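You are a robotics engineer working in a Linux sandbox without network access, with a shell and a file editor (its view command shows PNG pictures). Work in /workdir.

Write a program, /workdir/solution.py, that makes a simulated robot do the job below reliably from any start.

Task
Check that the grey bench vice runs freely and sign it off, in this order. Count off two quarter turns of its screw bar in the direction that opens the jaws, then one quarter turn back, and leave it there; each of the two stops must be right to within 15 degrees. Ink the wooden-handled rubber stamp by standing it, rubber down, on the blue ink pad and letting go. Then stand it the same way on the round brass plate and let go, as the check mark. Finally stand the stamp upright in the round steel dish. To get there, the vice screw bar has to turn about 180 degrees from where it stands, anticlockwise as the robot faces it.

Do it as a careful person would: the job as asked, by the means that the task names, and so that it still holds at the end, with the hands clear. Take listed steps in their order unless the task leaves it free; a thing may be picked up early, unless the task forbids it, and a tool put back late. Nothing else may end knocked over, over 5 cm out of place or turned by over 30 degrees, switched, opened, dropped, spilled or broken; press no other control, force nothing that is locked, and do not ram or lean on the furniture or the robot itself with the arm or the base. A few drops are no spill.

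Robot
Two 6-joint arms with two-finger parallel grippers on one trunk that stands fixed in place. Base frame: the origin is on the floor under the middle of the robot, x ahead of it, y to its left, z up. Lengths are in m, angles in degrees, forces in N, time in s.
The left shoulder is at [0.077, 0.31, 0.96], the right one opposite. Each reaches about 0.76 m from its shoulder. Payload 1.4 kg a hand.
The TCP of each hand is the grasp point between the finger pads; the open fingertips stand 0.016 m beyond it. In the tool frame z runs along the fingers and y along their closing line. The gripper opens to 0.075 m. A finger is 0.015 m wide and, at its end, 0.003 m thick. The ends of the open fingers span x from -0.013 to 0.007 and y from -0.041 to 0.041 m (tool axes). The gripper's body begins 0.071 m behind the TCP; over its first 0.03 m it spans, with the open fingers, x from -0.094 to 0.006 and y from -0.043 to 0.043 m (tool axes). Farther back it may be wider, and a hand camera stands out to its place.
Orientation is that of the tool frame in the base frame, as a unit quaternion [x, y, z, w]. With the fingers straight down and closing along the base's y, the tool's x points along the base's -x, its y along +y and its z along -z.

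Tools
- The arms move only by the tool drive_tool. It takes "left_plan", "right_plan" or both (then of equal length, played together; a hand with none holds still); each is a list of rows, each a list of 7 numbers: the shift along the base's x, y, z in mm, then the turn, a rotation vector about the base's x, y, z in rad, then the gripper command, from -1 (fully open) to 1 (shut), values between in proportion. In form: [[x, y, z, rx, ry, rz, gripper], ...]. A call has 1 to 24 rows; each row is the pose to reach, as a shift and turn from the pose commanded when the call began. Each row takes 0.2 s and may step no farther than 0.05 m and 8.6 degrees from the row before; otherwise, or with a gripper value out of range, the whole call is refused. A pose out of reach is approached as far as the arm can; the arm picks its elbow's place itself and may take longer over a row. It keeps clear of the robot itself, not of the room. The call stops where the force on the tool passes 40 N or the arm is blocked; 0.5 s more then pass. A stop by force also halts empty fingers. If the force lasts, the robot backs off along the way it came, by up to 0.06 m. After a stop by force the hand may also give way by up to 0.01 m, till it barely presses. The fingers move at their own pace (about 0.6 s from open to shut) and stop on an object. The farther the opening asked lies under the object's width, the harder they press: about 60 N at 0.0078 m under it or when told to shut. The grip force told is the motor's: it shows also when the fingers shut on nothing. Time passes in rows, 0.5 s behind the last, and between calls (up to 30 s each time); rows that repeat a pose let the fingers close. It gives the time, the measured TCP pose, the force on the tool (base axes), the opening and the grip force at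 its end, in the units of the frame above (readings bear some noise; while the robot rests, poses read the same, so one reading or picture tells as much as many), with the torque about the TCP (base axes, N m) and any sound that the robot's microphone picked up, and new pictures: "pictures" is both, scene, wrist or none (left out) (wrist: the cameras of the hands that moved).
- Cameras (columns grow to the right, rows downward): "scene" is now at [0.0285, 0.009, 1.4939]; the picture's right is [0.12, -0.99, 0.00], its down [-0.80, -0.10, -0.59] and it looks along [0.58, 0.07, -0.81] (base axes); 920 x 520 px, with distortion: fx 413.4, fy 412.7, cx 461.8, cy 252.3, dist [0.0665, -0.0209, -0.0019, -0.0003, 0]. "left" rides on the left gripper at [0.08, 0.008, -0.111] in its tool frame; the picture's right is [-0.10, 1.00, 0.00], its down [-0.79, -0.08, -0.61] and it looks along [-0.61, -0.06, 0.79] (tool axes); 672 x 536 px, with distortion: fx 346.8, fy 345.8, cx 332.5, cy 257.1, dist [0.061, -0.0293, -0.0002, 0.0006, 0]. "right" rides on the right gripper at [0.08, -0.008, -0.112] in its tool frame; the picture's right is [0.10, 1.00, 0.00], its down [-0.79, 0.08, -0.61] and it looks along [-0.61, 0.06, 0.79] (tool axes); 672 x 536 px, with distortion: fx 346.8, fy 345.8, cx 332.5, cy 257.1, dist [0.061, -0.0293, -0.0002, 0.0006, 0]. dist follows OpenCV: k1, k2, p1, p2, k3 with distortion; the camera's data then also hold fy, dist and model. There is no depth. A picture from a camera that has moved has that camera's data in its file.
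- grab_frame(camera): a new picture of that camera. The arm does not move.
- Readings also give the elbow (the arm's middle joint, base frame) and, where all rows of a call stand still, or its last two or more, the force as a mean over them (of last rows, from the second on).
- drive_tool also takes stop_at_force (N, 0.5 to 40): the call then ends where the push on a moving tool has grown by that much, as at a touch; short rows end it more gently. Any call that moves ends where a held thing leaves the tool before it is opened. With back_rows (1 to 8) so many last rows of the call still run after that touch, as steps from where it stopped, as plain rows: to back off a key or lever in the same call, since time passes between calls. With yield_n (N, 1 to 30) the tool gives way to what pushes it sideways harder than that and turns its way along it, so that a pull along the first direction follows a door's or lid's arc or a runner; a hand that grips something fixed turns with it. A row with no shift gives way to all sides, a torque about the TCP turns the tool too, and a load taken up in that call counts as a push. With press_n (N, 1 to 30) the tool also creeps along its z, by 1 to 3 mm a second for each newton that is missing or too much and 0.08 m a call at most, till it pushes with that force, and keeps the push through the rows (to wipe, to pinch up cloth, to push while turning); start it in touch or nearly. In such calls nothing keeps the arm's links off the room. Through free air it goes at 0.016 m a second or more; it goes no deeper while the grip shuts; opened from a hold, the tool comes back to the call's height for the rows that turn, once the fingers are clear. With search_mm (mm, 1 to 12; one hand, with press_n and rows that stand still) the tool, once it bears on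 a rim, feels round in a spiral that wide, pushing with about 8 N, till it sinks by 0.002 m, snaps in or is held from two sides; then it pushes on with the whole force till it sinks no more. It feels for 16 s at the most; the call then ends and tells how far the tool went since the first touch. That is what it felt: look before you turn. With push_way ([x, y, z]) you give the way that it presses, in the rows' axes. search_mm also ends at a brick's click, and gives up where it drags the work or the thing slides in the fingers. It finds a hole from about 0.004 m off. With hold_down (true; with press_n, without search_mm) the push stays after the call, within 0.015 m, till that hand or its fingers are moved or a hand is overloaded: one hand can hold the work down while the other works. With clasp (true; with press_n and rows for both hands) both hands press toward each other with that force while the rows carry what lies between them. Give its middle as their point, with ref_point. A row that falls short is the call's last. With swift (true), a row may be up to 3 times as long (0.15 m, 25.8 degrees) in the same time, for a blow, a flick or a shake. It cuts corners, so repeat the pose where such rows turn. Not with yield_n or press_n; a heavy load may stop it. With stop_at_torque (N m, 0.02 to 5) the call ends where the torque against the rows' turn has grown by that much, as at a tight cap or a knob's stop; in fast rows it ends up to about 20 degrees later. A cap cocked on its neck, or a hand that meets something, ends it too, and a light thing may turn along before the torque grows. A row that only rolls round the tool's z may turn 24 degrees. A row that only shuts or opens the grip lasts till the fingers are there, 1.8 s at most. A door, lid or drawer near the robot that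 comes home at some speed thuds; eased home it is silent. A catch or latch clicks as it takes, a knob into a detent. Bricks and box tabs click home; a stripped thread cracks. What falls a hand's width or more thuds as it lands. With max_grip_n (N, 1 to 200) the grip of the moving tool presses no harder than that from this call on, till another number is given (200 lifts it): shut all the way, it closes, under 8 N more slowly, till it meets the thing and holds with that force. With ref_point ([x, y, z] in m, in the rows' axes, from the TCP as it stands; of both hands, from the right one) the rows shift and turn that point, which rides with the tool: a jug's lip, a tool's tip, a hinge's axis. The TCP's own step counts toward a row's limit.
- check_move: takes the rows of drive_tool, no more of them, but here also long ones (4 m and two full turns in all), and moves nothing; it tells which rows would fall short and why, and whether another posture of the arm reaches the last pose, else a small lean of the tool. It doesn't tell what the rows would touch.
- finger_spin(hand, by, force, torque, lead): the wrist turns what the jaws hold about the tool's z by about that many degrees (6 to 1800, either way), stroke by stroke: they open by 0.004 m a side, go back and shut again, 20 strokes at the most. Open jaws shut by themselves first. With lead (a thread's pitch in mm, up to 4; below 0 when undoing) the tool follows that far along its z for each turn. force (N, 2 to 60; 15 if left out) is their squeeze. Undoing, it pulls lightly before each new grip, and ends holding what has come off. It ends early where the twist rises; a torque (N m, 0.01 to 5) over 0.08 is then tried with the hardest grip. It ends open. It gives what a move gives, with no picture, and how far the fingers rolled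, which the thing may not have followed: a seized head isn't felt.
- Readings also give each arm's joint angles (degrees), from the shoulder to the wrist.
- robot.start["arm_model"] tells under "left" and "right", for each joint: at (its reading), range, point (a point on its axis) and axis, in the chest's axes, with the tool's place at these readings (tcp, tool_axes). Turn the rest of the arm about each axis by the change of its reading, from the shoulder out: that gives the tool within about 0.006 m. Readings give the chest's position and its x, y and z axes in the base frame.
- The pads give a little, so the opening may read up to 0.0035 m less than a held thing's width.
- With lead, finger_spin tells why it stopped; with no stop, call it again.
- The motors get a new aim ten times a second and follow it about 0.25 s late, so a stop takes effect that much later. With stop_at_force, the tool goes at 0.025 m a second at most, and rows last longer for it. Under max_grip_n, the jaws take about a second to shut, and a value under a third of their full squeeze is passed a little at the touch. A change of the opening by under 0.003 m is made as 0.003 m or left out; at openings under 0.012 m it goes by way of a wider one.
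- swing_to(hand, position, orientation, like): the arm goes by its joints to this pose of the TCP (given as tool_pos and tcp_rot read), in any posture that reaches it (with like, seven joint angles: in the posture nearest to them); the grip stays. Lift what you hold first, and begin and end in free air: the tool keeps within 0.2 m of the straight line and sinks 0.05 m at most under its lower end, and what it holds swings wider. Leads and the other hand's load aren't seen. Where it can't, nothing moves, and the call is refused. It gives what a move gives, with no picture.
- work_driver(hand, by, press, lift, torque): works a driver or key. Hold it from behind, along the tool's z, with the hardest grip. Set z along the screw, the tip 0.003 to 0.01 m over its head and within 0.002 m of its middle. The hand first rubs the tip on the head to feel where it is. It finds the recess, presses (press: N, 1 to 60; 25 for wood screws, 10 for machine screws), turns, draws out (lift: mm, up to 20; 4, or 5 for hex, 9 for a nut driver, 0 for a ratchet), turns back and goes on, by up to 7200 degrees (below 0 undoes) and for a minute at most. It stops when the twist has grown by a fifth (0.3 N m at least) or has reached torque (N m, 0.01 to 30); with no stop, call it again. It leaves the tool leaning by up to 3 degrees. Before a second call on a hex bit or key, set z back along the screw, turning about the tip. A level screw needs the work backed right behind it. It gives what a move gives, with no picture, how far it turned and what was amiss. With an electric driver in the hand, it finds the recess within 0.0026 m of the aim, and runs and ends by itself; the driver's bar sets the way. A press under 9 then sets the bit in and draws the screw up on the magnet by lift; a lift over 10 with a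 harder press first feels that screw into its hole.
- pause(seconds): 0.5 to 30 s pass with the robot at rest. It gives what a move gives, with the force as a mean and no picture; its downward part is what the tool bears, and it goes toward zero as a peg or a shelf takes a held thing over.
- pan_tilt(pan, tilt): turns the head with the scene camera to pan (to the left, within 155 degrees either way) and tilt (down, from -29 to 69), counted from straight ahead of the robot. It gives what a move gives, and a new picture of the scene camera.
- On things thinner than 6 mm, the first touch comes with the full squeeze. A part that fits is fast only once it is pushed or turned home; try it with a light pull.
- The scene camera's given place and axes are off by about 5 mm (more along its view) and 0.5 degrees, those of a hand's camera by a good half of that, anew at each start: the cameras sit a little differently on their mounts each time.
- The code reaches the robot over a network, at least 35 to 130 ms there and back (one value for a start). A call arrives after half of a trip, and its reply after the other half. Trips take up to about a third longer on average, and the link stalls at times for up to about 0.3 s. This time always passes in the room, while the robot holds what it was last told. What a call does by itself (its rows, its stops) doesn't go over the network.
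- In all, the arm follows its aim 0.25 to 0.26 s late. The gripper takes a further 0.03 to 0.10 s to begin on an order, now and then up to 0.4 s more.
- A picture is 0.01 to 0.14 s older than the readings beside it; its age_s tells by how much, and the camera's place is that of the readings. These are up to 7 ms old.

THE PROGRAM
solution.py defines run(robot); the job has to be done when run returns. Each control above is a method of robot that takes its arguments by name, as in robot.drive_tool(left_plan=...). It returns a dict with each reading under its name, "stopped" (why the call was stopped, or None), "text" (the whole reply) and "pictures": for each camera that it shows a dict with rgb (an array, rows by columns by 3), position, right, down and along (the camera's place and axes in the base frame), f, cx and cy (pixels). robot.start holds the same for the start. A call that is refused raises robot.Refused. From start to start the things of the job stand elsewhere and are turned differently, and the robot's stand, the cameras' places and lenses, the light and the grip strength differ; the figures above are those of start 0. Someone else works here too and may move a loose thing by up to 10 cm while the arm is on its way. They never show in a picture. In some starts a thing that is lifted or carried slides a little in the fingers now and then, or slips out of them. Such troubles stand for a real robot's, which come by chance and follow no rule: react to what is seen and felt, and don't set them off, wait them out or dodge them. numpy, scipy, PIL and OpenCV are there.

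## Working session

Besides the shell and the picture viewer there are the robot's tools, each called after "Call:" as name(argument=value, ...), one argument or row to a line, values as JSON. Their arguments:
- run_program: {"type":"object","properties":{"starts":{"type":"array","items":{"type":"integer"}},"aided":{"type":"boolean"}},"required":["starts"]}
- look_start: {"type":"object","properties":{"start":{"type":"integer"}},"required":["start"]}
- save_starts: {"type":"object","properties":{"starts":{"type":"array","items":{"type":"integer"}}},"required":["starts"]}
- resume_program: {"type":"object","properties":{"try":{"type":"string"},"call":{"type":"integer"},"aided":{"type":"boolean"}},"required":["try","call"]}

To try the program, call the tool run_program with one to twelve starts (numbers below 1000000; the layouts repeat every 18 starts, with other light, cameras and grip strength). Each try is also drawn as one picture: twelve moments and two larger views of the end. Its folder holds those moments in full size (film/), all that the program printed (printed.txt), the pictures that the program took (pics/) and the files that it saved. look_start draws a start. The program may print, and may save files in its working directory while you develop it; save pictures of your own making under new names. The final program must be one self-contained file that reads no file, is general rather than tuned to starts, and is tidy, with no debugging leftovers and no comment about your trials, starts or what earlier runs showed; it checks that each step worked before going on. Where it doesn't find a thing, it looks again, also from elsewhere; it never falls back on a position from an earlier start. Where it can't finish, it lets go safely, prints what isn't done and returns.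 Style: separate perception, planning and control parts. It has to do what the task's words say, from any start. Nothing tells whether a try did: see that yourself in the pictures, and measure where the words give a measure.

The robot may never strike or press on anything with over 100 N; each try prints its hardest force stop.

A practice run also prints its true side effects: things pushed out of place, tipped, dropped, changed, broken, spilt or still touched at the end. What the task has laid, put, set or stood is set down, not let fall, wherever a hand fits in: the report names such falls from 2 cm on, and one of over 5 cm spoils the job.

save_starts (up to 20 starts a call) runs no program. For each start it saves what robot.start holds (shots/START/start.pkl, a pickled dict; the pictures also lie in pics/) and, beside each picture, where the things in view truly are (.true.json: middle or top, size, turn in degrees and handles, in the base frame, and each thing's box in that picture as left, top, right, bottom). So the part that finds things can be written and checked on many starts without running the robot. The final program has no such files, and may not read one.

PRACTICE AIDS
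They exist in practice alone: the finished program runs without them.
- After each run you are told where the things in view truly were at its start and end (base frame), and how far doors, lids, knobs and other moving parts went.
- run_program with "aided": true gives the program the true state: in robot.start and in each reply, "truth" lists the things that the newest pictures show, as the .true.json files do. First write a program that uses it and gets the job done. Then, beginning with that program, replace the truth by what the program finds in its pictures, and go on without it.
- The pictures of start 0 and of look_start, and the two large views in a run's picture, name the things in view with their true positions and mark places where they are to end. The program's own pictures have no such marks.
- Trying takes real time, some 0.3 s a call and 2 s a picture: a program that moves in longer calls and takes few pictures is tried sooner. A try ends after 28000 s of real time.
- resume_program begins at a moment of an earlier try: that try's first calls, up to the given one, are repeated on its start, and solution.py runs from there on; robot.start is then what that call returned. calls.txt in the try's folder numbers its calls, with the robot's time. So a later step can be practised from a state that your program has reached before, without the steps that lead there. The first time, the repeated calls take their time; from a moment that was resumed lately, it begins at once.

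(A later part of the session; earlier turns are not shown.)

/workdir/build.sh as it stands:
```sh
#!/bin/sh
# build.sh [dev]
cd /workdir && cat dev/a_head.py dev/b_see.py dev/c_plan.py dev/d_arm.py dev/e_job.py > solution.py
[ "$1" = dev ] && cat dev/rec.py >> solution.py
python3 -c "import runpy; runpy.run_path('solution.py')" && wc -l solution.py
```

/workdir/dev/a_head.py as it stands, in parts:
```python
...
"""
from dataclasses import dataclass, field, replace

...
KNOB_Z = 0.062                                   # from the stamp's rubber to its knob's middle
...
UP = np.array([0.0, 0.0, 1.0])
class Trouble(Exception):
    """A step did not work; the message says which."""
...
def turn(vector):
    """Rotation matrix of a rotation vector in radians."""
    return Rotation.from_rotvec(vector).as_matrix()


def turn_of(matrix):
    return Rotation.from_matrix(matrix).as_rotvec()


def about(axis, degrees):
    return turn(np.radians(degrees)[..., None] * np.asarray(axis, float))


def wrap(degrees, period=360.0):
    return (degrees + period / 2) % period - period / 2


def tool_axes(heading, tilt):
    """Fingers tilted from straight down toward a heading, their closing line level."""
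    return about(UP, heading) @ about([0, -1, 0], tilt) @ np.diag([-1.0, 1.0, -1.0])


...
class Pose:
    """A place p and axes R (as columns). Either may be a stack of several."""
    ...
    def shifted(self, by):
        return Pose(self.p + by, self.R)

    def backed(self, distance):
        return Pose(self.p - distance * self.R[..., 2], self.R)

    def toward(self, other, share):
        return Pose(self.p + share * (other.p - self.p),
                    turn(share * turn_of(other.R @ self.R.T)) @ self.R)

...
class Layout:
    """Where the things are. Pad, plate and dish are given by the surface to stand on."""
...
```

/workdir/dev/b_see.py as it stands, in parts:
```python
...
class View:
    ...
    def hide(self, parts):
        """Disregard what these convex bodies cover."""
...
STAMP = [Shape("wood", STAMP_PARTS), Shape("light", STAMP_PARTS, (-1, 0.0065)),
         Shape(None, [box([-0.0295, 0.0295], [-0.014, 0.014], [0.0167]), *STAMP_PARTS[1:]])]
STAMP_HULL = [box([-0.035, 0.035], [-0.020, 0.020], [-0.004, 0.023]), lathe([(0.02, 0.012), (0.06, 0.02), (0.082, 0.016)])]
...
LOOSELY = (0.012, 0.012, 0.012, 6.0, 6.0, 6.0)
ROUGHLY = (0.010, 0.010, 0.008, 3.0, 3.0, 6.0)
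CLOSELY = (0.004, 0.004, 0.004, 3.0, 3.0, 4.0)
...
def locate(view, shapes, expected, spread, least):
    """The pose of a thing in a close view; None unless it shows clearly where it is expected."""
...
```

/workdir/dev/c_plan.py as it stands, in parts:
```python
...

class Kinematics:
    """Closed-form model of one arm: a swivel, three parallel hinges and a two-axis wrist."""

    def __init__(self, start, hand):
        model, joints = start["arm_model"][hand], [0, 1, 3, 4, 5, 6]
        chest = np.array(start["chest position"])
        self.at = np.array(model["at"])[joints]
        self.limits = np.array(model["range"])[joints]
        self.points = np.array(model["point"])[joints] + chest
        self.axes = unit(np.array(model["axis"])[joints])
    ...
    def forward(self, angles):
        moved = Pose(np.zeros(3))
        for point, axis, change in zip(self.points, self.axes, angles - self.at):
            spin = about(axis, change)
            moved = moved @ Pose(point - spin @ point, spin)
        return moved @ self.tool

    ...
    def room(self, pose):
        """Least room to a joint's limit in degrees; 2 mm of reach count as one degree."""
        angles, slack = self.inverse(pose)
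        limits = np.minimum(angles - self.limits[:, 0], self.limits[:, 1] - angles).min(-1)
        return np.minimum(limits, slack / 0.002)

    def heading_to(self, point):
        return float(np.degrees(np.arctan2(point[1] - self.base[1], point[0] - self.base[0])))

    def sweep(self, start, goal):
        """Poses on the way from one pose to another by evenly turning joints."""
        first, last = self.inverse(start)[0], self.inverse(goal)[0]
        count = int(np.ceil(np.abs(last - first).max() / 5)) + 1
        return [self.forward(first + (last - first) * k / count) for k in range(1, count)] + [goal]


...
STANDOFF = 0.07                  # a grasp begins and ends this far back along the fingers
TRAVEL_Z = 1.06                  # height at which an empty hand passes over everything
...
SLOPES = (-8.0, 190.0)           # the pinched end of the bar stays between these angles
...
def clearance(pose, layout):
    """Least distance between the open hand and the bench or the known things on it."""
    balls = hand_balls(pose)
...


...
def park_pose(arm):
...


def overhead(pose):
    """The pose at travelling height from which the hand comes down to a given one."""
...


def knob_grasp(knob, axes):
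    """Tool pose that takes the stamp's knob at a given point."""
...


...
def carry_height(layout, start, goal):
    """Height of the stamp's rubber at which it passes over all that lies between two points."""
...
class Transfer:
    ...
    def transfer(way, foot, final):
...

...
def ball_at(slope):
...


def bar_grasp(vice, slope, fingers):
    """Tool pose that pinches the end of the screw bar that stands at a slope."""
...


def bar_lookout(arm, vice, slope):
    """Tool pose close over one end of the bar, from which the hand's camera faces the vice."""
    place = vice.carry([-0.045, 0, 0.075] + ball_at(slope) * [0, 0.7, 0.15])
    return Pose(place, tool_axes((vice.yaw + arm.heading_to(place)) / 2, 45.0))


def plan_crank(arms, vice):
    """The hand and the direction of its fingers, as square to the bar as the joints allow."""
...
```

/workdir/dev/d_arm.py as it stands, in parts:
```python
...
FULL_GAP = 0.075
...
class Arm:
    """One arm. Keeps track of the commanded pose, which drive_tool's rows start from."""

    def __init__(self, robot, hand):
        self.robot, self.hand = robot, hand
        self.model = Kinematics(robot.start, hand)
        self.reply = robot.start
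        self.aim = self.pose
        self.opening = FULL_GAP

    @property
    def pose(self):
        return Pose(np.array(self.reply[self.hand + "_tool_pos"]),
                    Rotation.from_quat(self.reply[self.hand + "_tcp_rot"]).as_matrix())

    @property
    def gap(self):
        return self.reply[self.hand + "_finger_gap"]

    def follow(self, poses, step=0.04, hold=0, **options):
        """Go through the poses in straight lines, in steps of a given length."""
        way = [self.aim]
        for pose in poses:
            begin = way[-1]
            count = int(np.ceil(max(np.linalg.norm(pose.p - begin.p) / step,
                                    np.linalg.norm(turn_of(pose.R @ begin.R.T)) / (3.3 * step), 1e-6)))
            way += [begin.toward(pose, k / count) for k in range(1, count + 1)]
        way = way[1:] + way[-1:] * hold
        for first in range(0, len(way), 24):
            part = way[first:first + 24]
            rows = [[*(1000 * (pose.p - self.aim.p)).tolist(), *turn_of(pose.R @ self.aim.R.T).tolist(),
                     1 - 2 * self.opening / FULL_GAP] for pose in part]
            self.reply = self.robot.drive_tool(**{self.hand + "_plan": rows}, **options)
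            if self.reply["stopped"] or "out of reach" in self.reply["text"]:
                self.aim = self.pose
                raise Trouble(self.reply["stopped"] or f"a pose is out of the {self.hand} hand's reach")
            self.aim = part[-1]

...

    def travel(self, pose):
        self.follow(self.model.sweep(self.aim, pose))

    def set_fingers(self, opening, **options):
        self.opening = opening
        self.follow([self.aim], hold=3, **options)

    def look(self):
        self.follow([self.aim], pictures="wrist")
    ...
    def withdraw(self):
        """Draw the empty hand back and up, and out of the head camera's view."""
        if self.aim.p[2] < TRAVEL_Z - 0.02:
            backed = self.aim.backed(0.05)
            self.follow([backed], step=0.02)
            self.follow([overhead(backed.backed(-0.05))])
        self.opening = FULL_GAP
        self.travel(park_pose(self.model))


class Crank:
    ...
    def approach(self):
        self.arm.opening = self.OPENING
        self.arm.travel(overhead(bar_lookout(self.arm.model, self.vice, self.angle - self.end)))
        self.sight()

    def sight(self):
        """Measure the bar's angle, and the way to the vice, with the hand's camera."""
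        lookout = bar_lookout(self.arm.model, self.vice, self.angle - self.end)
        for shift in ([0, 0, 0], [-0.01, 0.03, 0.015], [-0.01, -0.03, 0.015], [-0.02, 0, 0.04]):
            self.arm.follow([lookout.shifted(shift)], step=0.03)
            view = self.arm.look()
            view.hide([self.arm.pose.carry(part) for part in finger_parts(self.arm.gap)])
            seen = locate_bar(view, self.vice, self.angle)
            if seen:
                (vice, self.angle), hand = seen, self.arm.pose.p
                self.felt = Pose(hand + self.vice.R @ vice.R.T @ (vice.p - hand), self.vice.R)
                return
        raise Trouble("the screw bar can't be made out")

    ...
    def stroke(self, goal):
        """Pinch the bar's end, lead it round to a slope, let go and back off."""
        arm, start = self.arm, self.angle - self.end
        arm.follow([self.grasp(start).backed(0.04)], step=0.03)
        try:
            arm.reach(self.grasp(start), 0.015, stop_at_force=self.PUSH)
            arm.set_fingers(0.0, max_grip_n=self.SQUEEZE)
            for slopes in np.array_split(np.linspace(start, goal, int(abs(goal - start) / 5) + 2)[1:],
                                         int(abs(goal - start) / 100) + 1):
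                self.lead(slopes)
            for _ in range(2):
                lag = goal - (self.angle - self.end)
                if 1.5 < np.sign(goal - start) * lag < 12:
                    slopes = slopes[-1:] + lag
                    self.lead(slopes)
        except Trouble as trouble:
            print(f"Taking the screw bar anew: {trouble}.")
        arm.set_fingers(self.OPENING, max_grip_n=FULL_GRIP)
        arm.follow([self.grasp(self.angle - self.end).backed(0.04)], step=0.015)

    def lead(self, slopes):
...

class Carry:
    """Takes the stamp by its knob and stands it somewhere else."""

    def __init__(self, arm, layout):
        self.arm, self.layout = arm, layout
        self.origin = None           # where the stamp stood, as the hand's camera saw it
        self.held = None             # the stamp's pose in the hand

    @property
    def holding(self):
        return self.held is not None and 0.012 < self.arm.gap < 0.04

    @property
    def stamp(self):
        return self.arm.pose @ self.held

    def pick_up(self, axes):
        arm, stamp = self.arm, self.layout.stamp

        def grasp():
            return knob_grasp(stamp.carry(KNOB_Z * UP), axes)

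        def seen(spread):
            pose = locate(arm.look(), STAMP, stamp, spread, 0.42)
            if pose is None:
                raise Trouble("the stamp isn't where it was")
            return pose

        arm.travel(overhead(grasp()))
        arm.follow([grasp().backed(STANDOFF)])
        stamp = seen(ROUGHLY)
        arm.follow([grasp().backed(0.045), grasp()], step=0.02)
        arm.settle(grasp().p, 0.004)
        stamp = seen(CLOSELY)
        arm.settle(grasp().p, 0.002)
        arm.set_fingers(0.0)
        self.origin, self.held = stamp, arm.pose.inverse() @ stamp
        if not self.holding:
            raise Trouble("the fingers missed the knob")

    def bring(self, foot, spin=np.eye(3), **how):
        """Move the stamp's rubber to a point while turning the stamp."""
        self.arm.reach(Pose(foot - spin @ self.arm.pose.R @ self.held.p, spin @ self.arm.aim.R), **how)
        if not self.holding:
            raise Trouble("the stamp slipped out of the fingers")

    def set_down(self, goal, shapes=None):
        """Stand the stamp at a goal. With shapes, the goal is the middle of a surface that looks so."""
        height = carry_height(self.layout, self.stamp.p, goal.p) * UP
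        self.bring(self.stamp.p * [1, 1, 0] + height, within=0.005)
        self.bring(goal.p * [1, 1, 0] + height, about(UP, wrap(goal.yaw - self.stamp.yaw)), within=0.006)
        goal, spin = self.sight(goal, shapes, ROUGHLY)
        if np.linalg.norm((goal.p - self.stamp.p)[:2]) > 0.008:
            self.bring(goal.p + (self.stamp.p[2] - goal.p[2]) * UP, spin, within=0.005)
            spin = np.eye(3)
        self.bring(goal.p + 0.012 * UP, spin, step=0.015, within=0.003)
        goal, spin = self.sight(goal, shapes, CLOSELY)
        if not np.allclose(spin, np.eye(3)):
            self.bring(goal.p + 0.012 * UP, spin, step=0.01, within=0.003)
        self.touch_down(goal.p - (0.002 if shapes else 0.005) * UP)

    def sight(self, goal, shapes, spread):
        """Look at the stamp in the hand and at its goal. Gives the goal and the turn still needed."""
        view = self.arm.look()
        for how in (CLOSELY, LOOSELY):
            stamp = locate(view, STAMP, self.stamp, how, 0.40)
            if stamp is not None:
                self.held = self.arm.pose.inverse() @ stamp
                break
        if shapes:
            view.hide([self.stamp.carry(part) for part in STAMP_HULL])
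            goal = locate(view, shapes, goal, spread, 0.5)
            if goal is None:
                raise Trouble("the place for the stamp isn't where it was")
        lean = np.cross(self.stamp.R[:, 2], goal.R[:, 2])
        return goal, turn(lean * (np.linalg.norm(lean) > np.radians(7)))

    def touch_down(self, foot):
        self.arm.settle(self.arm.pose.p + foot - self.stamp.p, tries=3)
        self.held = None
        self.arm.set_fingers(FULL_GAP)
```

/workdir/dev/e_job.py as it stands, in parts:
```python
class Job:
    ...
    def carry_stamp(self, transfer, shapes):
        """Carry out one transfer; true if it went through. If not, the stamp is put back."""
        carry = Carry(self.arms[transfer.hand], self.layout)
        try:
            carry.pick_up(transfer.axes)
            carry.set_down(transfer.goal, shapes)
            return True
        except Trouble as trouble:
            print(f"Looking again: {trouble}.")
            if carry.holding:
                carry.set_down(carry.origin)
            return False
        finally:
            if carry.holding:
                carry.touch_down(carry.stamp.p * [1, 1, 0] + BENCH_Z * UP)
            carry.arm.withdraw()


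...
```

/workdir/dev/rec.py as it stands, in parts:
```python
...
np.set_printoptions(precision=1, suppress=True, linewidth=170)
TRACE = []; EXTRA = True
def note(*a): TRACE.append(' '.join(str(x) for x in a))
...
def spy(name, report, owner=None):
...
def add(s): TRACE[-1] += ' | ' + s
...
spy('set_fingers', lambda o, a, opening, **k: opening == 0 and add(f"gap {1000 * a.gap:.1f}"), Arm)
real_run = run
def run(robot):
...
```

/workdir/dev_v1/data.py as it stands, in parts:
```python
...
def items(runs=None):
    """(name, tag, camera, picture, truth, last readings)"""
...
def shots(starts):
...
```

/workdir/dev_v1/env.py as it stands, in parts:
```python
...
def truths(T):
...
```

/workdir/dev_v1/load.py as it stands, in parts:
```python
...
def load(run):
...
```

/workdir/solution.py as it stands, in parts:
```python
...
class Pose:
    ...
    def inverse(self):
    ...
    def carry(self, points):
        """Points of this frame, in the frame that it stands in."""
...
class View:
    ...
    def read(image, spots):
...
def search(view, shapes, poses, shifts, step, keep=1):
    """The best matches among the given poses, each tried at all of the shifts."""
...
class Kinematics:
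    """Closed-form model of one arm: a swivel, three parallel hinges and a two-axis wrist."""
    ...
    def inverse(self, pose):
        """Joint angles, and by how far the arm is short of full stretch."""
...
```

```bash
cd /workdir && cat runs/009_start17/trace.txt | cut -c1-200; python3 dev/calls.py 009_start17 left 6 18 j | cut -c1-190; python3 - <<'E'
import pickle
log=pickle.load(open('/workdir/runs/003_start0/log.pkl','rb'))
for i in (10,11,12):
    r=log[i][-1]; print(r['left_tool_pos'],r['left_joint angles'],r['left_elbow'])
E
python3 dev/t23.py | cut -c1-170
```

```text
#5 t9.1 work_vice.survey TRUE bar 0.0 | vice 0.58 0.318,0.213 | angle 80>0.1 lead 0.26 | vice 0.64 0.318,0.213 | angle 80>0.0 lead 0.26 | angle 0>-0.3 lead 0.25
#8 t20.0 approach.sight.look TRUE bar 0.0 | angle -0>1.6 lead 0.47 | felt[-2 -3  4]
#12 t35.0 turn_to.stroke.set_fingers TRUE bar -0.0 | gap 12.1
#13 t40.6 turn_to.stroke.lead TRUE bar 83.3 | lead 91:86 r79 x1 g12.5
#14 t46.0 turn_to.stroke.lead TRUE bar 180.7 | lead 181:180 r78 x-0 g12.5
  NOTE 17 work_vice.turn_to.sight left hand out of reach, approached as far as the arm can: row 14 (row 14: the arm would meet the robot's body; short by 0.002 m and 4.0 degrees)
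  NOTE 18 work_vice.withdraw left hand out of reach, approached as far as the arm can: row 1 (row 1: the arm would meet the robot's body; short by 0.017 m and 0.0 degrees)
6 17.7 work_vice.approach.travel [0.2119, 0.1791, 1.0604] aim None F [0.6, 0.2, 3.1] g 0.0402 [63.6, -49.6, 0.0, 127.3, 56.9, 127.0, 30.7] []
7 19.1 work_vice.approach.sight [0.2738, 0.16, 0.9741] aim None F [-1.2, -0.6, 2.2] g 0.0402 [41.6, -34.2, 0.0, 138.3, 33.4, 107.6, 18.2] []
8 20.0 approach.sight.look [0.2738, 0.1601, 0.974] aim None F [-1.7, -0.8, 2.2] g 0.0402 [41.6, -34.2, 0.0, 138.3, 33.4, 107.7, 18.2] []
9 28.9 work_vice.turn_to.stroke [0.2867, 0.1543, 0.9293] aim None F [1.3, 1.4, 0.0] g 0.0402 [53.7, -33.8, 0.0, 158.0, 7.6, 112.5, -53.9] []
10 31.1 turn_to.stroke.reach [0.3138, 0.1388, 0.905] aim None F [-1.9, 0.7, 2.3] g 0.0402 [49.8, -20.5, 0.0, 158.5, -7.5, 109.3, -56.9] []
11 32.0 stroke.reach.settle [0.3154, 0.1388, 0.9041] aim None F [-2.0, -1.0, 2.3] g 0.0402 [49.4, -19.9, 0.0, 158.6, -8.3, 109.0, -57.2] []
12 35.0 turn_to.stroke.set_fingers [0.3165, 0.1385, 0.9039] aim None F [-1.0, -1.5, -0.9] g 0.0121 [49.3, -19.7, 0.0, 158.8, -9.2, 109.0, -57.3] []
13 40.6 turn_to.stroke.lead [0.3128, 0.2066, 0.9775] aim None F [-2.7, -4.1, -4.7] g 0.0125 [15.0, -39.3, 0.0, 144.8, 21.7, 79.8, -6.2] []
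14 46.0 turn_to.stroke.lead [0.3126, 0.2856, 0.9037] aim None F [-4.0, 2.1, 4.1] g 0.0125 [-29.4, -23.0, 0.0, 162.2, 4.1, 50.6, 65.0] []
15 48.0 turn_to.stroke.set_fingers [0.3126, 0.2859, 0.9037] aim None F [0.7, -0.5, -0.1] g 0.0402 [-29.4, -23.1, 0.0, 162.2, 4.2, 50.6, 65.0] []
16 49.3 work_vice.turn_to.stroke [0.2825, 0.2962, 0.9243] aim None F [2.4, -2.2, -1.7] g 0.0402 [-38.8, -31.4, 0.0, 158.9, 23.7, 45.4, 54.0] []
17 52.7 work_vice.turn_to.sight [0.2747, 0.2737, 0.959] aim None F [-0.1, 1.3, -2.8] g 0.0402 [-3.0, -45.2, 0.0, 145.4, 37.2, 80.7, 14.4] ["approached as far as the arm can: row 14 (row 14: 
18 53.6 work_vice.withdraw [0.2747, 0.2737, 0.9591] aim None F [0.0, 1.6, -2.8] g 0.0402 [-3.0, -45.2, 0.0, 145.4, 37.2, 80.7, 14.4] [", approached as far as the arm can: row 1 (row 1: the a
[0.3825, 0.3051, 0.8702] [0.3, -11.0, 0.0, 161.1, -27.5, 92.4, 0.1] [0.03, 0.3, 1.2188]
[0.3287, 0.3005, 0.8487] [-1.3, -21.0, 0.0, 167.9, -18.0, 87.7, -1.0] [-0.015, 0.298, 1.2059]
[0.3207, 0.2912, 0.8486] [0.8, -23.4, 0.0, 167.7, -13.8, 88.4, 0.5] [-0.0249, 0.3011, 1.202]
shot0 [0.373 0.26 ] left tilt 52 head 0 room 10 look [38, 39, 36] lines [24, 36, 13] over [38, 34, 33] sweep z 1.060 clear 0.078 lookclear 0.010
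shot1 [0.323 0.16 ] left tilt 40 head 0 room 12 look [41, 39, 33] lines [41, 39, 18] over [38, 32, 28] sweep z 1.060 clear 0.065 lookclear 0.003
shot2 [0.373 0.21 ] left tilt 48 head 0 room 12 look [41, 40, 36] lines [36, 40, 15] over [41, 38, 34] sweep z 1.060 clear 0.071 lookclear 0.007
shot3 [0.323 0.16 ] left tilt 40 head 0 room 12 look [41, 39, 33] lines [41, 39, 18] over [38, 32, 28] sweep z 1.060 clear 0.065 lookclear 0.003
shot4 [0.373 0.21 ] left tilt 48 head 0 room 12 look [41, 40, 36] lines [36, 40, 15] over [41, 38, 34] sweep z 1.060 clear 0.071 lookclear 0.007
shot5 [0.423 0.31 ] left tilt 52 head 0 room 21 look [43, 45, 44] lines [23, 42, 26] over [43, 44, 43] sweep z 1.060 clear 0.094 lookclear 0.013
shot6 [0.373 0.21 ] left tilt 48 head 0 room 12 look [41, 40, 36] lines [36, 40, 15] over [41, 38, 34] sweep z 1.060 clear 0.071 lookclear 0.007
shot7 [0.323 0.21 ] left tilt 52 head -25 room 9 look [36, 36, 31] lines [15, 33, 15] over [33, 29, 25] sweep z 1.060 clear 0.069 lookclear 0.006
shot8 [0.323 0.16 ] left tilt 40 head 0 room 12 look [41, 39, 33] lines [41, 39, 18] over [38, 32, 28] sweep z 1.060 clear 0.064 lookclear 0.003
shot9 [0.323 0.16 ] left tilt 40 head 0 room 12 look [41, 39, 33] lines [41, 39, 18] over [38, 32, 28] sweep z 1.060 clear 0.065 lookclear 0.003
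shot10 [0.323 0.21 ] left tilt 52 head -25 room 9 look [36, 36, 31] lines [15, 33, 15] over [33, 29, 25] sweep z 1.060 clear 0.069 lookclear 0.006
shot11 [0.323 0.21 ] left tilt 52 head -25 room 9 look [36, 36, 32] lines [15, 33, 15] over [33, 29, 25] sweep z 1.060 clear 0.069 lookclear 0.006
shot12 [0.323 0.21 ] left tilt 52 head -25 room 9 look [36, 36, 32] lines [15, 33, 15] over [33, 29, 25] sweep z 1.060 clear 0.069 lookclear 0.006
shot13 [0.323 0.21 ] left tilt 52 head -25 room 9 look [36, 36, 32] lines [15, 33, 15] over [33, 29, 25] sweep z 1.060 clear 0.069 lookclear 0.006
shot14 [0.373 0.26 ] left tilt 52 head 0 room 10 look [38, 39, 36] lines [24, 36, 13] over [38, 34, 33] sweep z 1.060 clear 0.078 lookclear 0.010
shot15 [0.323 0.21 ] left tilt 52 head -25 room 9 look [36, 36, 31] lines [15, 33, 15] over [33, 29, 25] sweep z 1.060 clear 0.069 lookclear 0.006
shot16 [0.323 0.21 ] left tilt 52 head -25 room 9 look [36, 36, 32] lines [15, 33, 15] over [33, 29, 25] sweep z 1.060 clear 0.069 lookclear 0.006
shot17 [0.323 0.21 ] left tilt 52 head -25 room 9 look [36, 36, 31] lines [15, 33, 15] over [33, 28, 25] sweep z 1.060 clear 0.069 lookclear 0.006
```

```bash
cd /workdir && cat > dev/e6.py <<'E'

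import pickle
def run(robot):
    rng=np.random.default_rng(2); out=[]
    arms={h:Arm(robot,h) for h in('left','right')}
    for arm in arms.values():
        arm.follow([arm.aim.shifted(0.10*UP)]); arm.travel(park_pose(arm.model))
    arm=arms['left']; arm.travel(Pose(np.array([.40,.22,1.05]),tool_axes(-10,40)))
    for k in range(260):
        R=tool_axes(rng.uniform(-35,10),rng.uniform(25,56))@about(UP,rng.uniform(-65,65)*(k%2))
        p=np.array([.36,rng.uniform(.06,.34),rng.uniform(.89,1.09)])
        poses=[Pose(p-[.008*j,0,0],R) for j in range(24)]
        rows=[[*(1000*(q.p-arm.aim.p)).tolist(),*turn_of(q.R@arm.aim.R.T).tolist(),-1] for q in poses]
        try: r=robot.check_move(left_plan=rows)
        except robot.Refused as e: print('refused',e); continue
        if k<2: print({a:b for a,b in r.items() if a!='truth'})
        out.append((p,R,r['text']))
    pickle.dump(out,open('cm.pkl','wb'))
E
cat dev/a_head.py dev/b_see.py dev/c_plan.py dev/d_arm.py dev/e6.py > solution.py
```

```text
(no output)
```

Call:
run_program(
  starts=[17],
  aided=true,
)

```text
start 17: the program ran to its end; ended at 49 s after 265 calls; force stops 0; side effects: none; picture: runs/012_start17/film.png
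truly, at the start (base frame, m): vice screw bar middle [0.325, 0.21, 0.896], turned to 0.0 degrees (shut 0.0, open 200.0); rubber stamp middle [0.612, -0.06, 0.889], turned -174.0 degrees; ink pad top [0.431, 0.017, 0.864], turned -64.0 degrees; brass blanking plate middle [0.449, -0.152, 0.854], turned 57.0 degrees; steel parts dish middle [0.576, -0.331, 0.871], turned 92.0 degrees; vice jaw middle [0.4, 0.21, 0.92], slid to 0.0 (shut 0.0, open 0.08); pipe stub middle [0.715, -0.34, 0.913], turned -90.0 degrees; pipe stub middle [0.715, -0.38, 0.913], turned -105.0 degrees; ink pad middle [0.464, 0.033, 0.858], turned -64.0 degrees; pipe stand middle [0.715, -0.4, 0.867], turned -90.0 degrees; pipe stub middle [0.715, -0.42, 0.913], turned -120.0 degrees; pipe stub middle [0.715, -0.46, 0.913], turned -135.0 degrees; blue test piece middle [0.75, -0.21, 0.921], turned -50.0 degrees; steel tray middle [0.75, -0.15, 0.862], turned -92.0 degrees; red test piece middle [0.75, -0.15, 0.921], turned -70.0 degrees; stop end middle [0.713, -0.553, 0.873], turned -90.0 degrees
truly, at the end (base frame, m): vice screw bar middle [0.325, 0.21, 0.896], turned to 0.0 degrees (shut 0.0, open 200.0); rubber stamp middle [0.612, -0.06, 0.889], turned -174.0 degrees; ink pad top [0.431, 0.017, 0.864], turned -64.0 degrees; brass blanking plate middle [0.449, -0.152, 0.854], turned 57.0 degrees; steel parts dish middle [0.576, -0.331, 0.871], turned 92.0 degrees; vice jaw middle [0.4, 0.21, 0.92], slid to 0.0 (shut 0.0, open 0.08); ink pad middle [0.464, 0.033, 0.858], turned -64.0 degrees; kitchen scale tare button middle [0.704, 0.125, 0.869], slid to -0.0 (shut 0.0, open 0.002); kitchen scale middle [0.79, 0.18, 0.859], turned -90.0 degrees; index card middle [0.75, 0.025, 0.851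], turned 2.0 degrees
truly, parts that move: vice screw bar turns from 0 (shut) to 200 (open) degrees: 0 at the start, 0 to 0 on the way, 0 at the end; vice jaw slides from 0 (shut) to 80 (open) mm: 0 at the start, 0 to 0 on the way, 0 at the end; kitchen scale tare button slides from 0 (shut) to 2 (open) mm: -0 at the start, -0 to -0 on the way, -0 at the end
{'stopped': None, 'text': 'every row is in reach', 'every row is in reach': '', 'pictures': {}}
{'stopped': None, 'text': 'every row is in reach', 'every row is in reach': '', 'pictures': {}}
```

```bash
cd /workdir && cp /tmp/keep.py solution.py && cat > dev/t31.py <<'E'
exec(open('/workdir/dev/env.py').read())
import re
D=pickle.load(open('runs/012_start17/cm.pkl','rb')); m=Kinematics(load('009_start17')[0][2],'left')
bad=[d for d in D if 'every row' not in d[2]]; print(len(D),len(bad)); print(bad[0][2][:600])
np.set_printoptions(precision=3)
rows=[]
for p,R,t in bad:
    k=int(re.search(r'rows? (\d+)',t).group(1)); P=Pose(p-[.008*(k-1),0,0],R); q=m.inverse(P)[0]
    cam=P.carry([.08,.008,-.111])-m.base; rows.append((('body' in t.split('\n')[0][:200]),k,P.p,q,cam,t[:90]))
for r in sorted(rows,key=lambda r:r[2][2])[::4]: print(r[0],r[1],r[2],r[3].round(),'cam r %.3f z %.3f'%(np.hypot(*r[4][:2]),r[4][2]))
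E
python3 dev/t31.py
```

```text
260 88
left hand would fall short: row 22, 23, 24 (row 22: the arm would meet the robot's body; short by 0.005 m and 0.0 degrees; no clear posture reaches the last pose from here; it does with the tool turned by [-7.0, 12.0, -5.0] degrees about the base axes)
True 21 [0.2   0.28  0.893] [ -7. -54. 157.  50.  69. -35.] cam r 0.067 z -0.021
True 16 [0.24  0.219 0.908] [ 34. -38. 150.  38. 108.  27.] cam r 0.086 z -0.007
True 12 [0.272 0.286 0.913] [  4. -32. 145.  37.  90.  -0.] cam r 0.088 z 0.009
True 13 [0.264 0.297 0.919] [ -0. -34. 145.  40.  87.  -5.] cam r 0.082 z 0.015
True 14 [0.256 0.206 0.922] [ 41. -52. 159.  23. 107. -10.] cam r 0.087 z -0.022
True 24 [0.176 0.323 0.925] [-33. -51. 147.  68.  62. -58.] cam r 0.091 z 0.017
True 18 [0.224 0.248 0.931] [ 15. -37. 142.  52.  84. -14.] cam r 0.066 z 0.037
True 12 [0.272 0.241 0.934] [ 25. -55. 158.  24. 106.  12.] cam r 0.086 z -0.026
True 20 [0.208 0.318 0.941] [ 11. -79. 156.  55.  95. -45.] cam r 0.100 z 0.021
True 17 [0.232 0.188 0.945] [ 36. -39. 142.  43.  95.   7.] cam r 0.076 z 0.031
True 23 [0.184 0.214 0.948] [ 53. -70. 152.  60. 120.  73.] cam r 0.110 z 0.015
True 18 [0.224 0.213 0.952] [ 51. -37. 140.  52. 123.  29.] cam r 0.074 z 0.031
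True 15 [0.248 0.211 0.954] [ 40. -41. 143.  41. 107.  -1.] cam r 0.077 z 0.033
True 12 [0.272 0.226 0.962] [ 30. -54. 153.  28. 108.  13.] cam r 0.090 z -0.001
True 11 [0.28  0.282 0.971] [ 12. -51. 147.  34. 100.   2.] cam r 0.084 z 0.021
True 23 [0.184 0.306 0.98 ] [-10. -62. 139.  76.  70. -89.] cam r 0.136 z 0.092
True 21 [0.2   0.275 0.992] [-21. -56. 138.  66.  57. -30.] cam r 0.042 z 0.054
True 18 [0.224 0.221 1.013] [ 44. -59. 140.  50. 115.  20.] cam r 0.053 z 0.054
False 24 [0.176 0.191 1.039] [ 89. -36. 124.  90. 146.  87.] cam r 0.102 z 0.074
False 22 [0.192 0.072 1.067] [ 78.  -5.  93.  89. 134.  86.] cam r 0.241 z 0.131
False 19 [0.216 0.326 1.077] [-47. -40. 114.  90.  41. -85.] cam r 0.129 z 0.130
False 22 [0.192 0.117 1.087] [ 70. -14.  94.  90. 125.  75.] cam r 0.192 z 0.169
```

```bash
cd /workdir && cat > dev/t31.py <<'E'
exec(open('/workdir/dev/env.py').read())
import re
D=pickle.load(open('runs/012_start17/cm.pkl','rb')); m=Kinematics(load('009_start17')[0][2],'left')
np.set_printoptions(precision=3)
F=[];G=[]
for p,R,t in D:
    k=25 if 'every row' in t else int(re.search(r'rows? (\d+)',t).group(1))
    if k<25 and 'body' in t.split(';')[0]: F.append(Pose(p-[.008*(k-1),0,0],R))
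    G+=[Pose(p-[.008*j,0,0],R) for j in range(k-1)]
def d(P,c=(.08,.008,-.111),o=(0,0,0)):
    v=P.carry(c)-m.base-o; v[2]=max(v[2],0); return np.linalg.norm(v)
f=np.array([d(P) for P in F]); g=np.array([d(P) for P in G]); print(np.sort(f)); print(np.sort(g)[:30])
for P in F:
    if d(P)>.1: print(d(P),P.p,m.inverse(P)[0].round(),P.carry((.08,.008,-.111))-m.base)
print(m.base)
for name,tag,c,p,T,r in shots([0,1,2,5,7]):
    tr=truths(T); M={h:Kinematics(r,h) for h in('left','right')}; V=tr['vice']; hand,fi=plan_crank(M,V)
    S=np.linspace(*SLOPES,12)
    print(name,V.p[:2],'grasp',np.array([d(bar_grasp(V,s,fi)) for s in S]),'\n backed',np.array([d(bar_grasp(V,s,fi).backed(.04)) for s in S]),'\n look',np.array([d(bar_lookout(m,V,s)) for s in(0,90,180)]),'over',np.array([d(overhead(bar_lookout(m,V,s))) for s in(0,90,180)]))
E
python3 dev/t31.py
```

```text
[0.064 0.067 0.068 0.068 0.07  0.071 0.071 0.072 0.074 0.074 0.074 0.075 0.075 0.076 0.076 0.076 0.078 0.079 0.079 0.079 0.079 0.08  0.08  0.082 0.082 0.082 0.082 0.083
 0.083 0.083 0.083 0.084 0.084 0.085 0.085 0.086 0.086 0.086 0.086 0.087 0.087 0.088 0.088 0.089 0.089 0.089 0.089 0.089 0.09  0.09  0.09  0.09  0.092 0.092 0.097 0.098
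 0.102 0.103 0.111 0.111 0.134 0.142 0.164]
[0.068 0.071 0.071 0.071 0.072 0.072 0.072 0.073 0.074 0.074 0.074 0.074 0.074 0.074 0.075 0.075 0.075 0.075 0.076 0.076 0.076 0.076 0.076 0.076 0.077 0.077 0.077 0.077
 0.077 0.077]
0.11076256130294315 [0.184 0.214 0.948] [ 53. -70. 152.  60. 120.  73.] [-0.009 -0.109  0.015]
0.10235093578298675 [0.208 0.318 0.941] [ 11. -79. 156.  55.  95. -45.] [0.04  0.092 0.021]
0.14192329605402626 [0.192 0.223 0.931] [ 38. -54. 148.  61. 112.  82.] [ 0.024 -0.137  0.03 ]
0.16398787415944435 [0.184 0.306 0.98 ] [-10. -62. 139.  76.  70. -89.] [0.076 0.112 0.092]
0.13397890245846836 [0.192 0.252 0.962] [ 19. -58. 142.  66. 103.  69.] [ 0.029 -0.114  0.065]
0.11072660538826494 [0.192 0.323 0.992] [-30. -81. 146.  66.  61. -66.] [0.018 0.097 0.051]
0.10330526485274083 [0.216 0.296 0.933] [-27. -78. 159.  53.  75.  50.] [ 0.055 -0.085  0.017]
[0.06 0.3  0.96]
shot0 [0.373 0.26 ] grasp [0.236 0.223 0.21  0.197 0.184 0.176 0.176 0.183 0.194 0.205 0.218 0.23 ] 
 backed [0.207 0.196 0.184 0.171 0.158 0.15  0.15  0.157 0.168 0.178 0.189 0.201] 
 look [0.153 0.142 0.138] over [0.129 0.118 0.117]
shot1 [0.323 0.16 ] grasp [0.242 0.232 0.22  0.205 0.191 0.185 0.194 0.209 0.218 0.225 0.232 0.243] 
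 backed [0.226 0.219 0.209 0.197 0.184 0.179 0.189 0.202 0.21  0.214 0.219 0.227] 
 look [0.17  0.138 0.107] over [0.152 0.124 0.106]
shot2 [0.373 0.21 ] grasp [0.253 0.241 0.228 0.213 0.2   0.192 0.195 0.205 0.216 0.227 0.238 0.251] 
 backed [0.229 0.218 0.206 0.192 0.179 0.172 0.175 0.185 0.196 0.205 0.214 0.225] 
 look [0.176 0.155 0.139] over [0.149 0.128 0.118]
shot5 [0.423 0.31 ] grasp [0.284 0.272 0.259 0.247 0.234 0.225 0.222 0.228 0.238 0.25  0.262 0.275] 
 backed [0.255 0.243 0.232 0.22  0.207 0.197 0.194 0.2   0.21  0.221 0.232 0.244] 
 look [0.188 0.188 0.194] over [0.153 0.151 0.159]
shot7 [0.323 0.21 ] grasp [0.219 0.206 0.192 0.178 0.163 0.147 0.134 0.129 0.136 0.148 0.16  0.172] 
 backed [0.189 0.177 0.164 0.152 0.138 0.123 0.11  0.105 0.113 0.124 0.135 0.146] 
 look [0.137 0.112 0.092] over [0.126 0.106 0.097]
```

```bash
cd /workdir && python3 - <<'E'
import re
def sub(path, old, new):
    s=open(path).read(); assert s.count(old)==1,(path,old,s.count(old)); open(path,'w').write(s.replace(old,new))
P='dev/c_plan.py'
sub(P,'''        """Least room to a joint's limit in degrees; 2 mm of reach count as one degree."""
        angles, slack = self.inverse(pose)
        limits = np.minimum(angles - self.limits[:, 0], self.limits[:, 1] - angles).min(-1)
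        return np.minimum(limits, slack / 0.002)
''','''        """Least room in degrees to a joint's limit, to full stretch, or from the hand's camera
        to the shoulder; 2 mm count as one degree."""
        angles, slack = self.inverse(pose)
        limits = np.minimum(angles - self.limits[:, 0], self.limits[:, 1] - angles).min(-1)
        camera = np.maximum(pose.p + pose.R @ CAMERA_IN_HAND - self.base, [-np.inf, -np.inf, 0])
        return np.minimum(limits, np.minimum(slack, np.linalg.norm(camera, axis=-1) - SHOULDER_ROOM) / 0.002)
''')
sub(P,'''class Kinematics:
''','''CAMERA_IN_HAND = np.array([0.08, 0.0, -0.111])
SHOULDER_ROOM = 0.093            # the hand's camera can come no nearer to the shoulder


class Kinematics:
''')
sub(P,'''    def heading_to(self, point):''','''    def lead(self, goal, aim, pose):
        """The pose to command for a goal if each joint goes on trailing as it trails its aim now."""
        lag = np.clip(self.inverse(aim)[0] - self.inverse(pose)[0], -JOINT_LAG, JOINT_LAG)
        return self.forward(self.inverse(goal)[0] + lag)

    def heading_to(self, point):''')
sub(P,'''SHOULDER_ROOM = 0.093            # the hand's camera can come no nearer to the shoulder
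''','''SHOULDER_ROOM = 0.093            # the hand's camera can come no nearer to the shoulder
JOINT_LAG = np.array([0.8, 1.8, 1.8, 1.6, 0.9, 0.9])         # the most that friction and sag account for
''')
sub(P,'''def bar_lookout(arm, vice, slope):
    """Tool pose close over one end of the bar, from which the hand's camera faces the vice."""
    place = vice.carry([-0.045, 0, 0.075] + ball_at(slope) * [0, 0.7, 0.15])
    return Pose(place, tool_axes((vice.yaw + arm.heading_to(place)) / 2, 45.0))
''','''def bar_lookouts(arm, vice, slope):
    """Tool poses close over one end of the bar from which the hand's camera faces the vice."""
    shifts = [[0, 0, 0], [0, -0.03, 0.015], [-0.005, 0.03, 0.015], [0, -0.06, 0.015], [-0.01, 0, 0.04], [0, -0.08, 0.03]]
    places = vice.carry([-0.045, 0, 0.075] + ball_at(slope) * [0, 0.7, 0.15] + shifts)
    poses = [Pose(place, tool_axes((vice.yaw + arm.heading_to(place)) / 2, 45.0)) for place in places]
    poses = [pose for pose in poses if min(arm.room(pose), arm.room(overhead(pose))) > 4]
    if not poses:
        raise Trouble("the hand can't get a view of the screw bar")
    return poses
''')
E
cat > dev/t23.py <<'E'
exec(open('dev/env.py').read())
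rng=np.random.default_rng(0)
for name,tag,c,p,T,r in shots([0,1,2,5,7,7,7,7]):
    tr=truths(T); M={h:Kinematics(r,h) for h in('left','right')}; V=tr['vice'].shifted(rng.normal(size=3)*[.005,.005,0])
    hand,f=plan_crank(M,V); m=M[hand]
    room=min(min(m.room(bar_grasp(V,s,f)),m.room(bar_grasp(V,s,f).backed(.04))) for s in np.linspace(*SLOPES,30))
    LO=[bar_lookouts(m,V,s) for s in(0,90,180)]; lo=[l[0] for l in LO]
    def line(a,b): return min(m.room(a.toward(b,k/10)) for k in range(11))
    sw=m.sweep(park_pose(m),overhead(lo[0])); L=Layout(vice=V)
    print(name,V.p[:2],hand,'tilt %.0f head %.0f room %.0f'%(np.degrees(np.arccos(-f[2])),np.degrees(np.arctan2(f[1],f[0])),room),'look',[(len(l),int(m.room(l[0])),int(1000*(l[0].p[1]-V.p[1]))) for l in LO],'lines',[int(line(q,bar_grasp(V,s,f).backed(.04))) for q,s in zip(lo,(0,90,180))],'over',[int(line(q,overhead(q))) for q in lo],'sweep z %.3f clear %.3f room %d %d'%(min(q.p[2] for q in sw),min(clearance(q,L) for q in sw),min(m.room(q) for q in sw),min(m.room(q) for q in m.sweep(park_pose(m),overhead(lo[1])))), 'lookclear %.3f'%min(clearance(q,L) for l in LO for q in l))
for h,m in M.items():
    e=[]
    for k in range(200):
        P=Pose(np.array([rng.uniform(.3,.6),rng.uniform(-.2,.2),rng.uniform(.88,1.05)]),tool_axes(rng.uniform(-60,60),rng.uniform(20,60)))
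        if m.room(P)>5: Q=m.forward(m.inverse(P)[0]); e.append([np.linalg.norm(Q.p-P.p)*1000,np.degrees(np.linalg.norm(turn_of(Q.R@P.R.T)))])
    print(h,np.mean(e,0),np.max(e,0))
E
python3 dev/t23.py
```

```text
shot0 [0.3736 0.2593] left tilt 52 head 0 room 10 look [(6, 31, -53), (6, 25, 0), (6, 22, 53)] lines [24, 25, 13] over [19, 13, 11] sweep z 1.060 clear 0.078 room 20 13 lookclear 0.010
shot1 [0.3235 0.1573] left tilt 40 head 0 room 12 look [(6, 41, -53), (6, 25, 0), (6, 9, 53)] lines [41, 25, 9] over [32, 17, 3] sweep z 1.060 clear 0.064 room 26 18 lookclear 0.003
shot2 [0.3795 0.2147] left tilt 52 head -10 room 11 look [(6, 42, -53), (6, 34, 0), (6, 26, 53)] lines [26, 34, 14] over [30, 20, 14] sweep z 1.060 clear 0.073 room 26 20 lookclear 0.008
shot5 [0.4167 0.3069] left tilt 52 head 0 room 21 look [(6, 42, -53), (6, 44, 0), (6, 43, 53)] lines [23, 41, 24] over [28, 26, 29] sweep z 1.060 clear 0.092 room 27 26 lookclear 0.013
shot7 [0.3114 0.2089] left tilt 40 head 0 room 10 look [(6, 20, -53), (5, 7, 0), (2, 9, -6)] lines [19, 7, 9] over [14, 2, 4] sweep z 1.060 clear 0.069 room 17 7 lookclear 0.005
shot7 [0.3193 0.2073] left tilt 40 head 0 room 11 look [(6, 23, -53), (6, 10, 0), (4, 6, 23)] lines [22, 10, 6] over [16, 5, 1] sweep z 1.060 clear 0.069 room 18 8 lookclear 0.005
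shot7 [0.3251 0.2152] left tilt 48 head -20 room 11 look [(6, 23, -53), (6, 10, 0), (4, 7, 23)] lines [19, 10, 7] over [16, 5, 1] sweep z 1.060 clear 0.070 room 17 7 lookclear 0.006
shot7 [0.3298 0.2067] left tilt 52 head -25 room 10 look [(6, 27, -53), (6, 14, 0), (4, 10, 23)] lines [16, 12, 10] over [19, 8, 4] sweep z 1.060 clear 0.069 room 20 9 lookclear 0.006
left [0.0819 0.0107] [0.0958 0.0121]
right [0.0714 0.0062] [0.091  0.0063]
```

```bash
cd /workdir && python3 - <<'E'
def sub(path, old, new):
    s=open(path).read(); assert s.count(old)==1,(path,old,s.count(old)); open(path,'w').write(s.replace(old,new))
P='dev/d_arm.py'
s=open(P).read()
a=s.index('            if self.reply["stopped"] or "out of reach"'); b=s.index('    def travel(self')
s=s[:a]+'''            stopped, short = self.reply["stopped"], "out of reach" in self.reply["text"]
            if short:
                self.rest_at(self.pose)
            if stopped or short:
                self.aim = self.pose
                raise Trouble(stopped or f"a pose is out of the {self.hand} hand's reach")
            self.aim = part[-1]

    def rest_at(self, pose):
        """Set the commanded pose outright."""
        with suppress(self.robot.Refused):
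            self.reply = self.robot.swing_to(hand=self.hand, position=pose.p.tolist(),
                                             orientation=Rotation.from_matrix(pose.R).as_quat().tolist(),
                                             like=self.reply[self.hand + "_joint angles"])

    def reach(self, pose, within, step=0.02, tries=5, **options):
        """Go to a pose, taking up the joints' friction and sag till the readings are there."""
        for _ in range(tries):
            if self.pose.distance(pose) < within:
                return
            self.follow([self.model.lead(pose, self.aim, self.pose)], step, **options)
            step = min(step, 0.008)

'''+s[b:]
open(P,'w').write(s)
sub(P,'''        if self.aim.p[2] < TRAVEL_Z - 0.02:
            backed = self.aim.backed(0.05)
            self.follow([backed], step=0.02)
            self.follow([overhead(backed.backed(-0.05))])
        self.opening = FULL_GAP
''','''        if self.aim.p[2] < TRAVEL_Z - 0.02:
            try:
                self.follow([overhead(self.aim)], step=0.025)
            except Trouble:
                self.follow([self.aim.shifted((TRAVEL_Z - self.aim.p[2]) * UP)], step=0.025)
        self.opening = FULL_GAP
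''')
sub(P,'''        self.arm.travel(overhead(bar_lookout(self.arm.model, self.vice, self.angle - self.end)))
''','''        self.arm.travel(overhead(bar_lookouts(self.arm.model, self.vice, self.angle - self.end)[0]))
''')
sub(P,'''        lookout = bar_lookout(self.arm.model, self.vice, self.angle - self.end)
        for shift in ([0, 0, 0], [-0.01, 0.03, 0.015], [-0.01, -0.03, 0.015], [-0.02, 0, 0.04]):
            self.arm.follow([lookout.shifted(shift)], step=0.03)
''','''        for lookout in bar_lookouts(self.arm.model, self.vice, self.angle - self.end):
            with suppress(Trouble):
                self.arm.follow([lookout], step=0.03)
''')
sub(P,'''            arm.reach(self.grasp(start), 0.015, stop_at_force=self.PUSH)
''','''            arm.reach(self.grasp(start), 0.002, step=0.015, stop_at_force=self.PUSH)
''')
s=open(P).read()
s=s[:s.index('class Carry:')]+'''class Carry:
    """Takes the stamp by its knob and stands it somewhere else."""

    def __init__(self, arm, layout, axes):
        self.arm, self.layout = arm, layout
        self.axes = axes             # the tool's axes that keep the stamp as it is meant to be
        self.held = None             # the stamp's pose in the hand
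        self.origin = None           # where the stamp stood
        self.bias = None             # by how much the arm's own readings put things too high

    @property
    def holding(self):
        return self.held is not None and 0.012 < self.arm.gap < 0.04

    @property
    def stamp(self):
        return self.arm.pose @ self.held

    def pick_up(self):
        arm, stamp = self.arm, self.layout.stamp

        def grasp():
            return knob_grasp(stamp.carry(KNOB_Z * UP), self.axes)

        def seen(spread):
            pose = locate(arm.look(), STAMP, stamp, spread, 0.42)
            if pose is None:
                raise Trouble("the stamp isn't where it was")
            return pose

        arm.travel(overhead(grasp()))
        arm.follow([grasp().backed(STANDOFF)])
        stamp = seen(ROUGHLY)
        arm.follow([grasp().backed(0.045), grasp()], step=0.02)
        arm.reach(grasp(), 0.004, step=0.008)
        stamp = seen(CLOSELY)
        arm.reach(grasp(), 0.002, step=0.008)
        arm.set_fingers(0.0)
        self.bias = (stamp.p[2] - self.layout.stamp.p[2]) * UP
        self.origin, self.held = stamp.shifted(-self.bias), arm.pose.inverse() @ stamp
        if not self.holding:
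            raise Trouble("the fingers missed the knob")

    def bring(self, foot, within, **how):
        """Move the stamp's rubber to a point."""
        self.arm.reach(Pose(foot - self.axes @ self.held.p, self.axes), within, **how)
        if not self.holding:
            raise Trouble("the stamp slipped out of the fingers")

    def set_down(self, goal, shapes=None):
        """Stand the stamp at a goal. With shapes, the goal is the middle of a surface that looks so."""
        height = carry_height(self.layout, self.stamp.p, goal.p) * UP + self.bias
        self.bring(self.stamp.p * [1, 1, 0] + height, 0.005)
        if self.stamp.p[2] < height[2] - 0.008:
            raise Trouble("the stamp doesn't come up high enough")
        self.axes = about(UP, wrap(goal.yaw - self.stamp.yaw)) @ self.axes
        self.bring(goal.p * [1, 1, 0] + height, 0.006)
        goal = self.sight(goal.shifted(self.bias), shapes, ROUGHLY)
        self.bring(goal.p + (self.stamp.p[2] - goal.p[2]) * UP, 0.008)
        self.bring(goal.p + 0.012 * UP, 0.003, step=0.012)
        goal = self.sight(goal, shapes, CLOSELY)
        self.bring(goal.p + 0.012 * UP, 0.005, step=0.008)
        self.touch_down(goal.p - (0.002 if shapes else 0.006) * UP)

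    def sight(self, goal, shapes, spread):
        """Look how the stamp sits in the hand, allow for its lean, and give the goal as it is seen."""
        view = self.arm.look()
        for how in (CLOSELY, LOOSELY):
            stamp = locate(view, STAMP, self.stamp, how, 0.40)
            if stamp is not None:
                self.held = self.arm.pose.inverse() @ stamp
                break
        if shapes:
            view.hide([self.stamp.carry(part) for part in STAMP_HULL])
            goal = locate(view, shapes, goal, spread, 0.5)
            if goal is None:
                raise Trouble("the place for the stamp isn't where it was")
        lean = np.cross(self.axes @ self.held.R[:, 2], goal.R[:, 2])
        if np.linalg.norm(lean) > np.radians(7):
            self.axes = turn(lean) @ self.axes
        return goal

    def touch_down(self, foot):
        """Lower the stamp till it bears on what is under it, and let go."""
        with suppress(Trouble):
            self.bring(foot, 0.0015, step=0.006, tries=3)
        self.held = None
        self.arm.set_fingers(FULL_GAP)


'''
open(P,'w').write(s)
sub(P,'''        self.opening = opening
        self.follow([self.aim], hold=3, **options)
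''','''        self.opening = opening
        with suppress(Trouble):
            self.follow([self.aim], hold=3, **options)
''')
P='dev/e_job.py'
sub(P,'''Carry(self.arms[transfer.hand], self.layout)''','''Carry(self.arms[transfer.hand], self.layout, transfer.axes)''')
sub(P,'''carry.pick_up(transfer.axes)''','''carry.pick_up()''')
P='dev/a_head.py'
sub(P,'''from dataclasses import''','''from contextlib import suppress
from dataclasses import''')
sub(P,'''    @property
    def yaw(self):''','''    def distance(self, other):
        """How far two poses are apart; a turn counts by what it does at 5 cm."""
        return max(np.linalg.norm(self.p - other.p), 0.05 * np.linalg.norm(turn_of(other.R @ self.R.T)))

    @property
    def yaw(self):''')
# recorder: log aims and settle results
P='dev/rec.py'
sub(P,"EXTRA = True","EXTRA = False")
sub(P,"real_run = run",'''def _reach(o, a, pose, within, **k):
    e = 1000 * (a.pose.p - pose.p)
    if np.linalg.norm(e) > 1000 * within: add(f"miss{e.round().astype(int).tolist()}".replace(', ', ','))
spy('reach', _reach, Arm)
def _aim(o, a, *x, **k): REC.log[-1][2]['aim'] = a.aim.p.round(4).tolist()
spy('follow', _aim, Arm)
real_run = run''')
sub(P,"def _reach(o, a, pose, within, **k):","def _reach(o, a, pose, within, *x, **k):")
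E
./build.sh dev
```

```text
1175 solution.py
```

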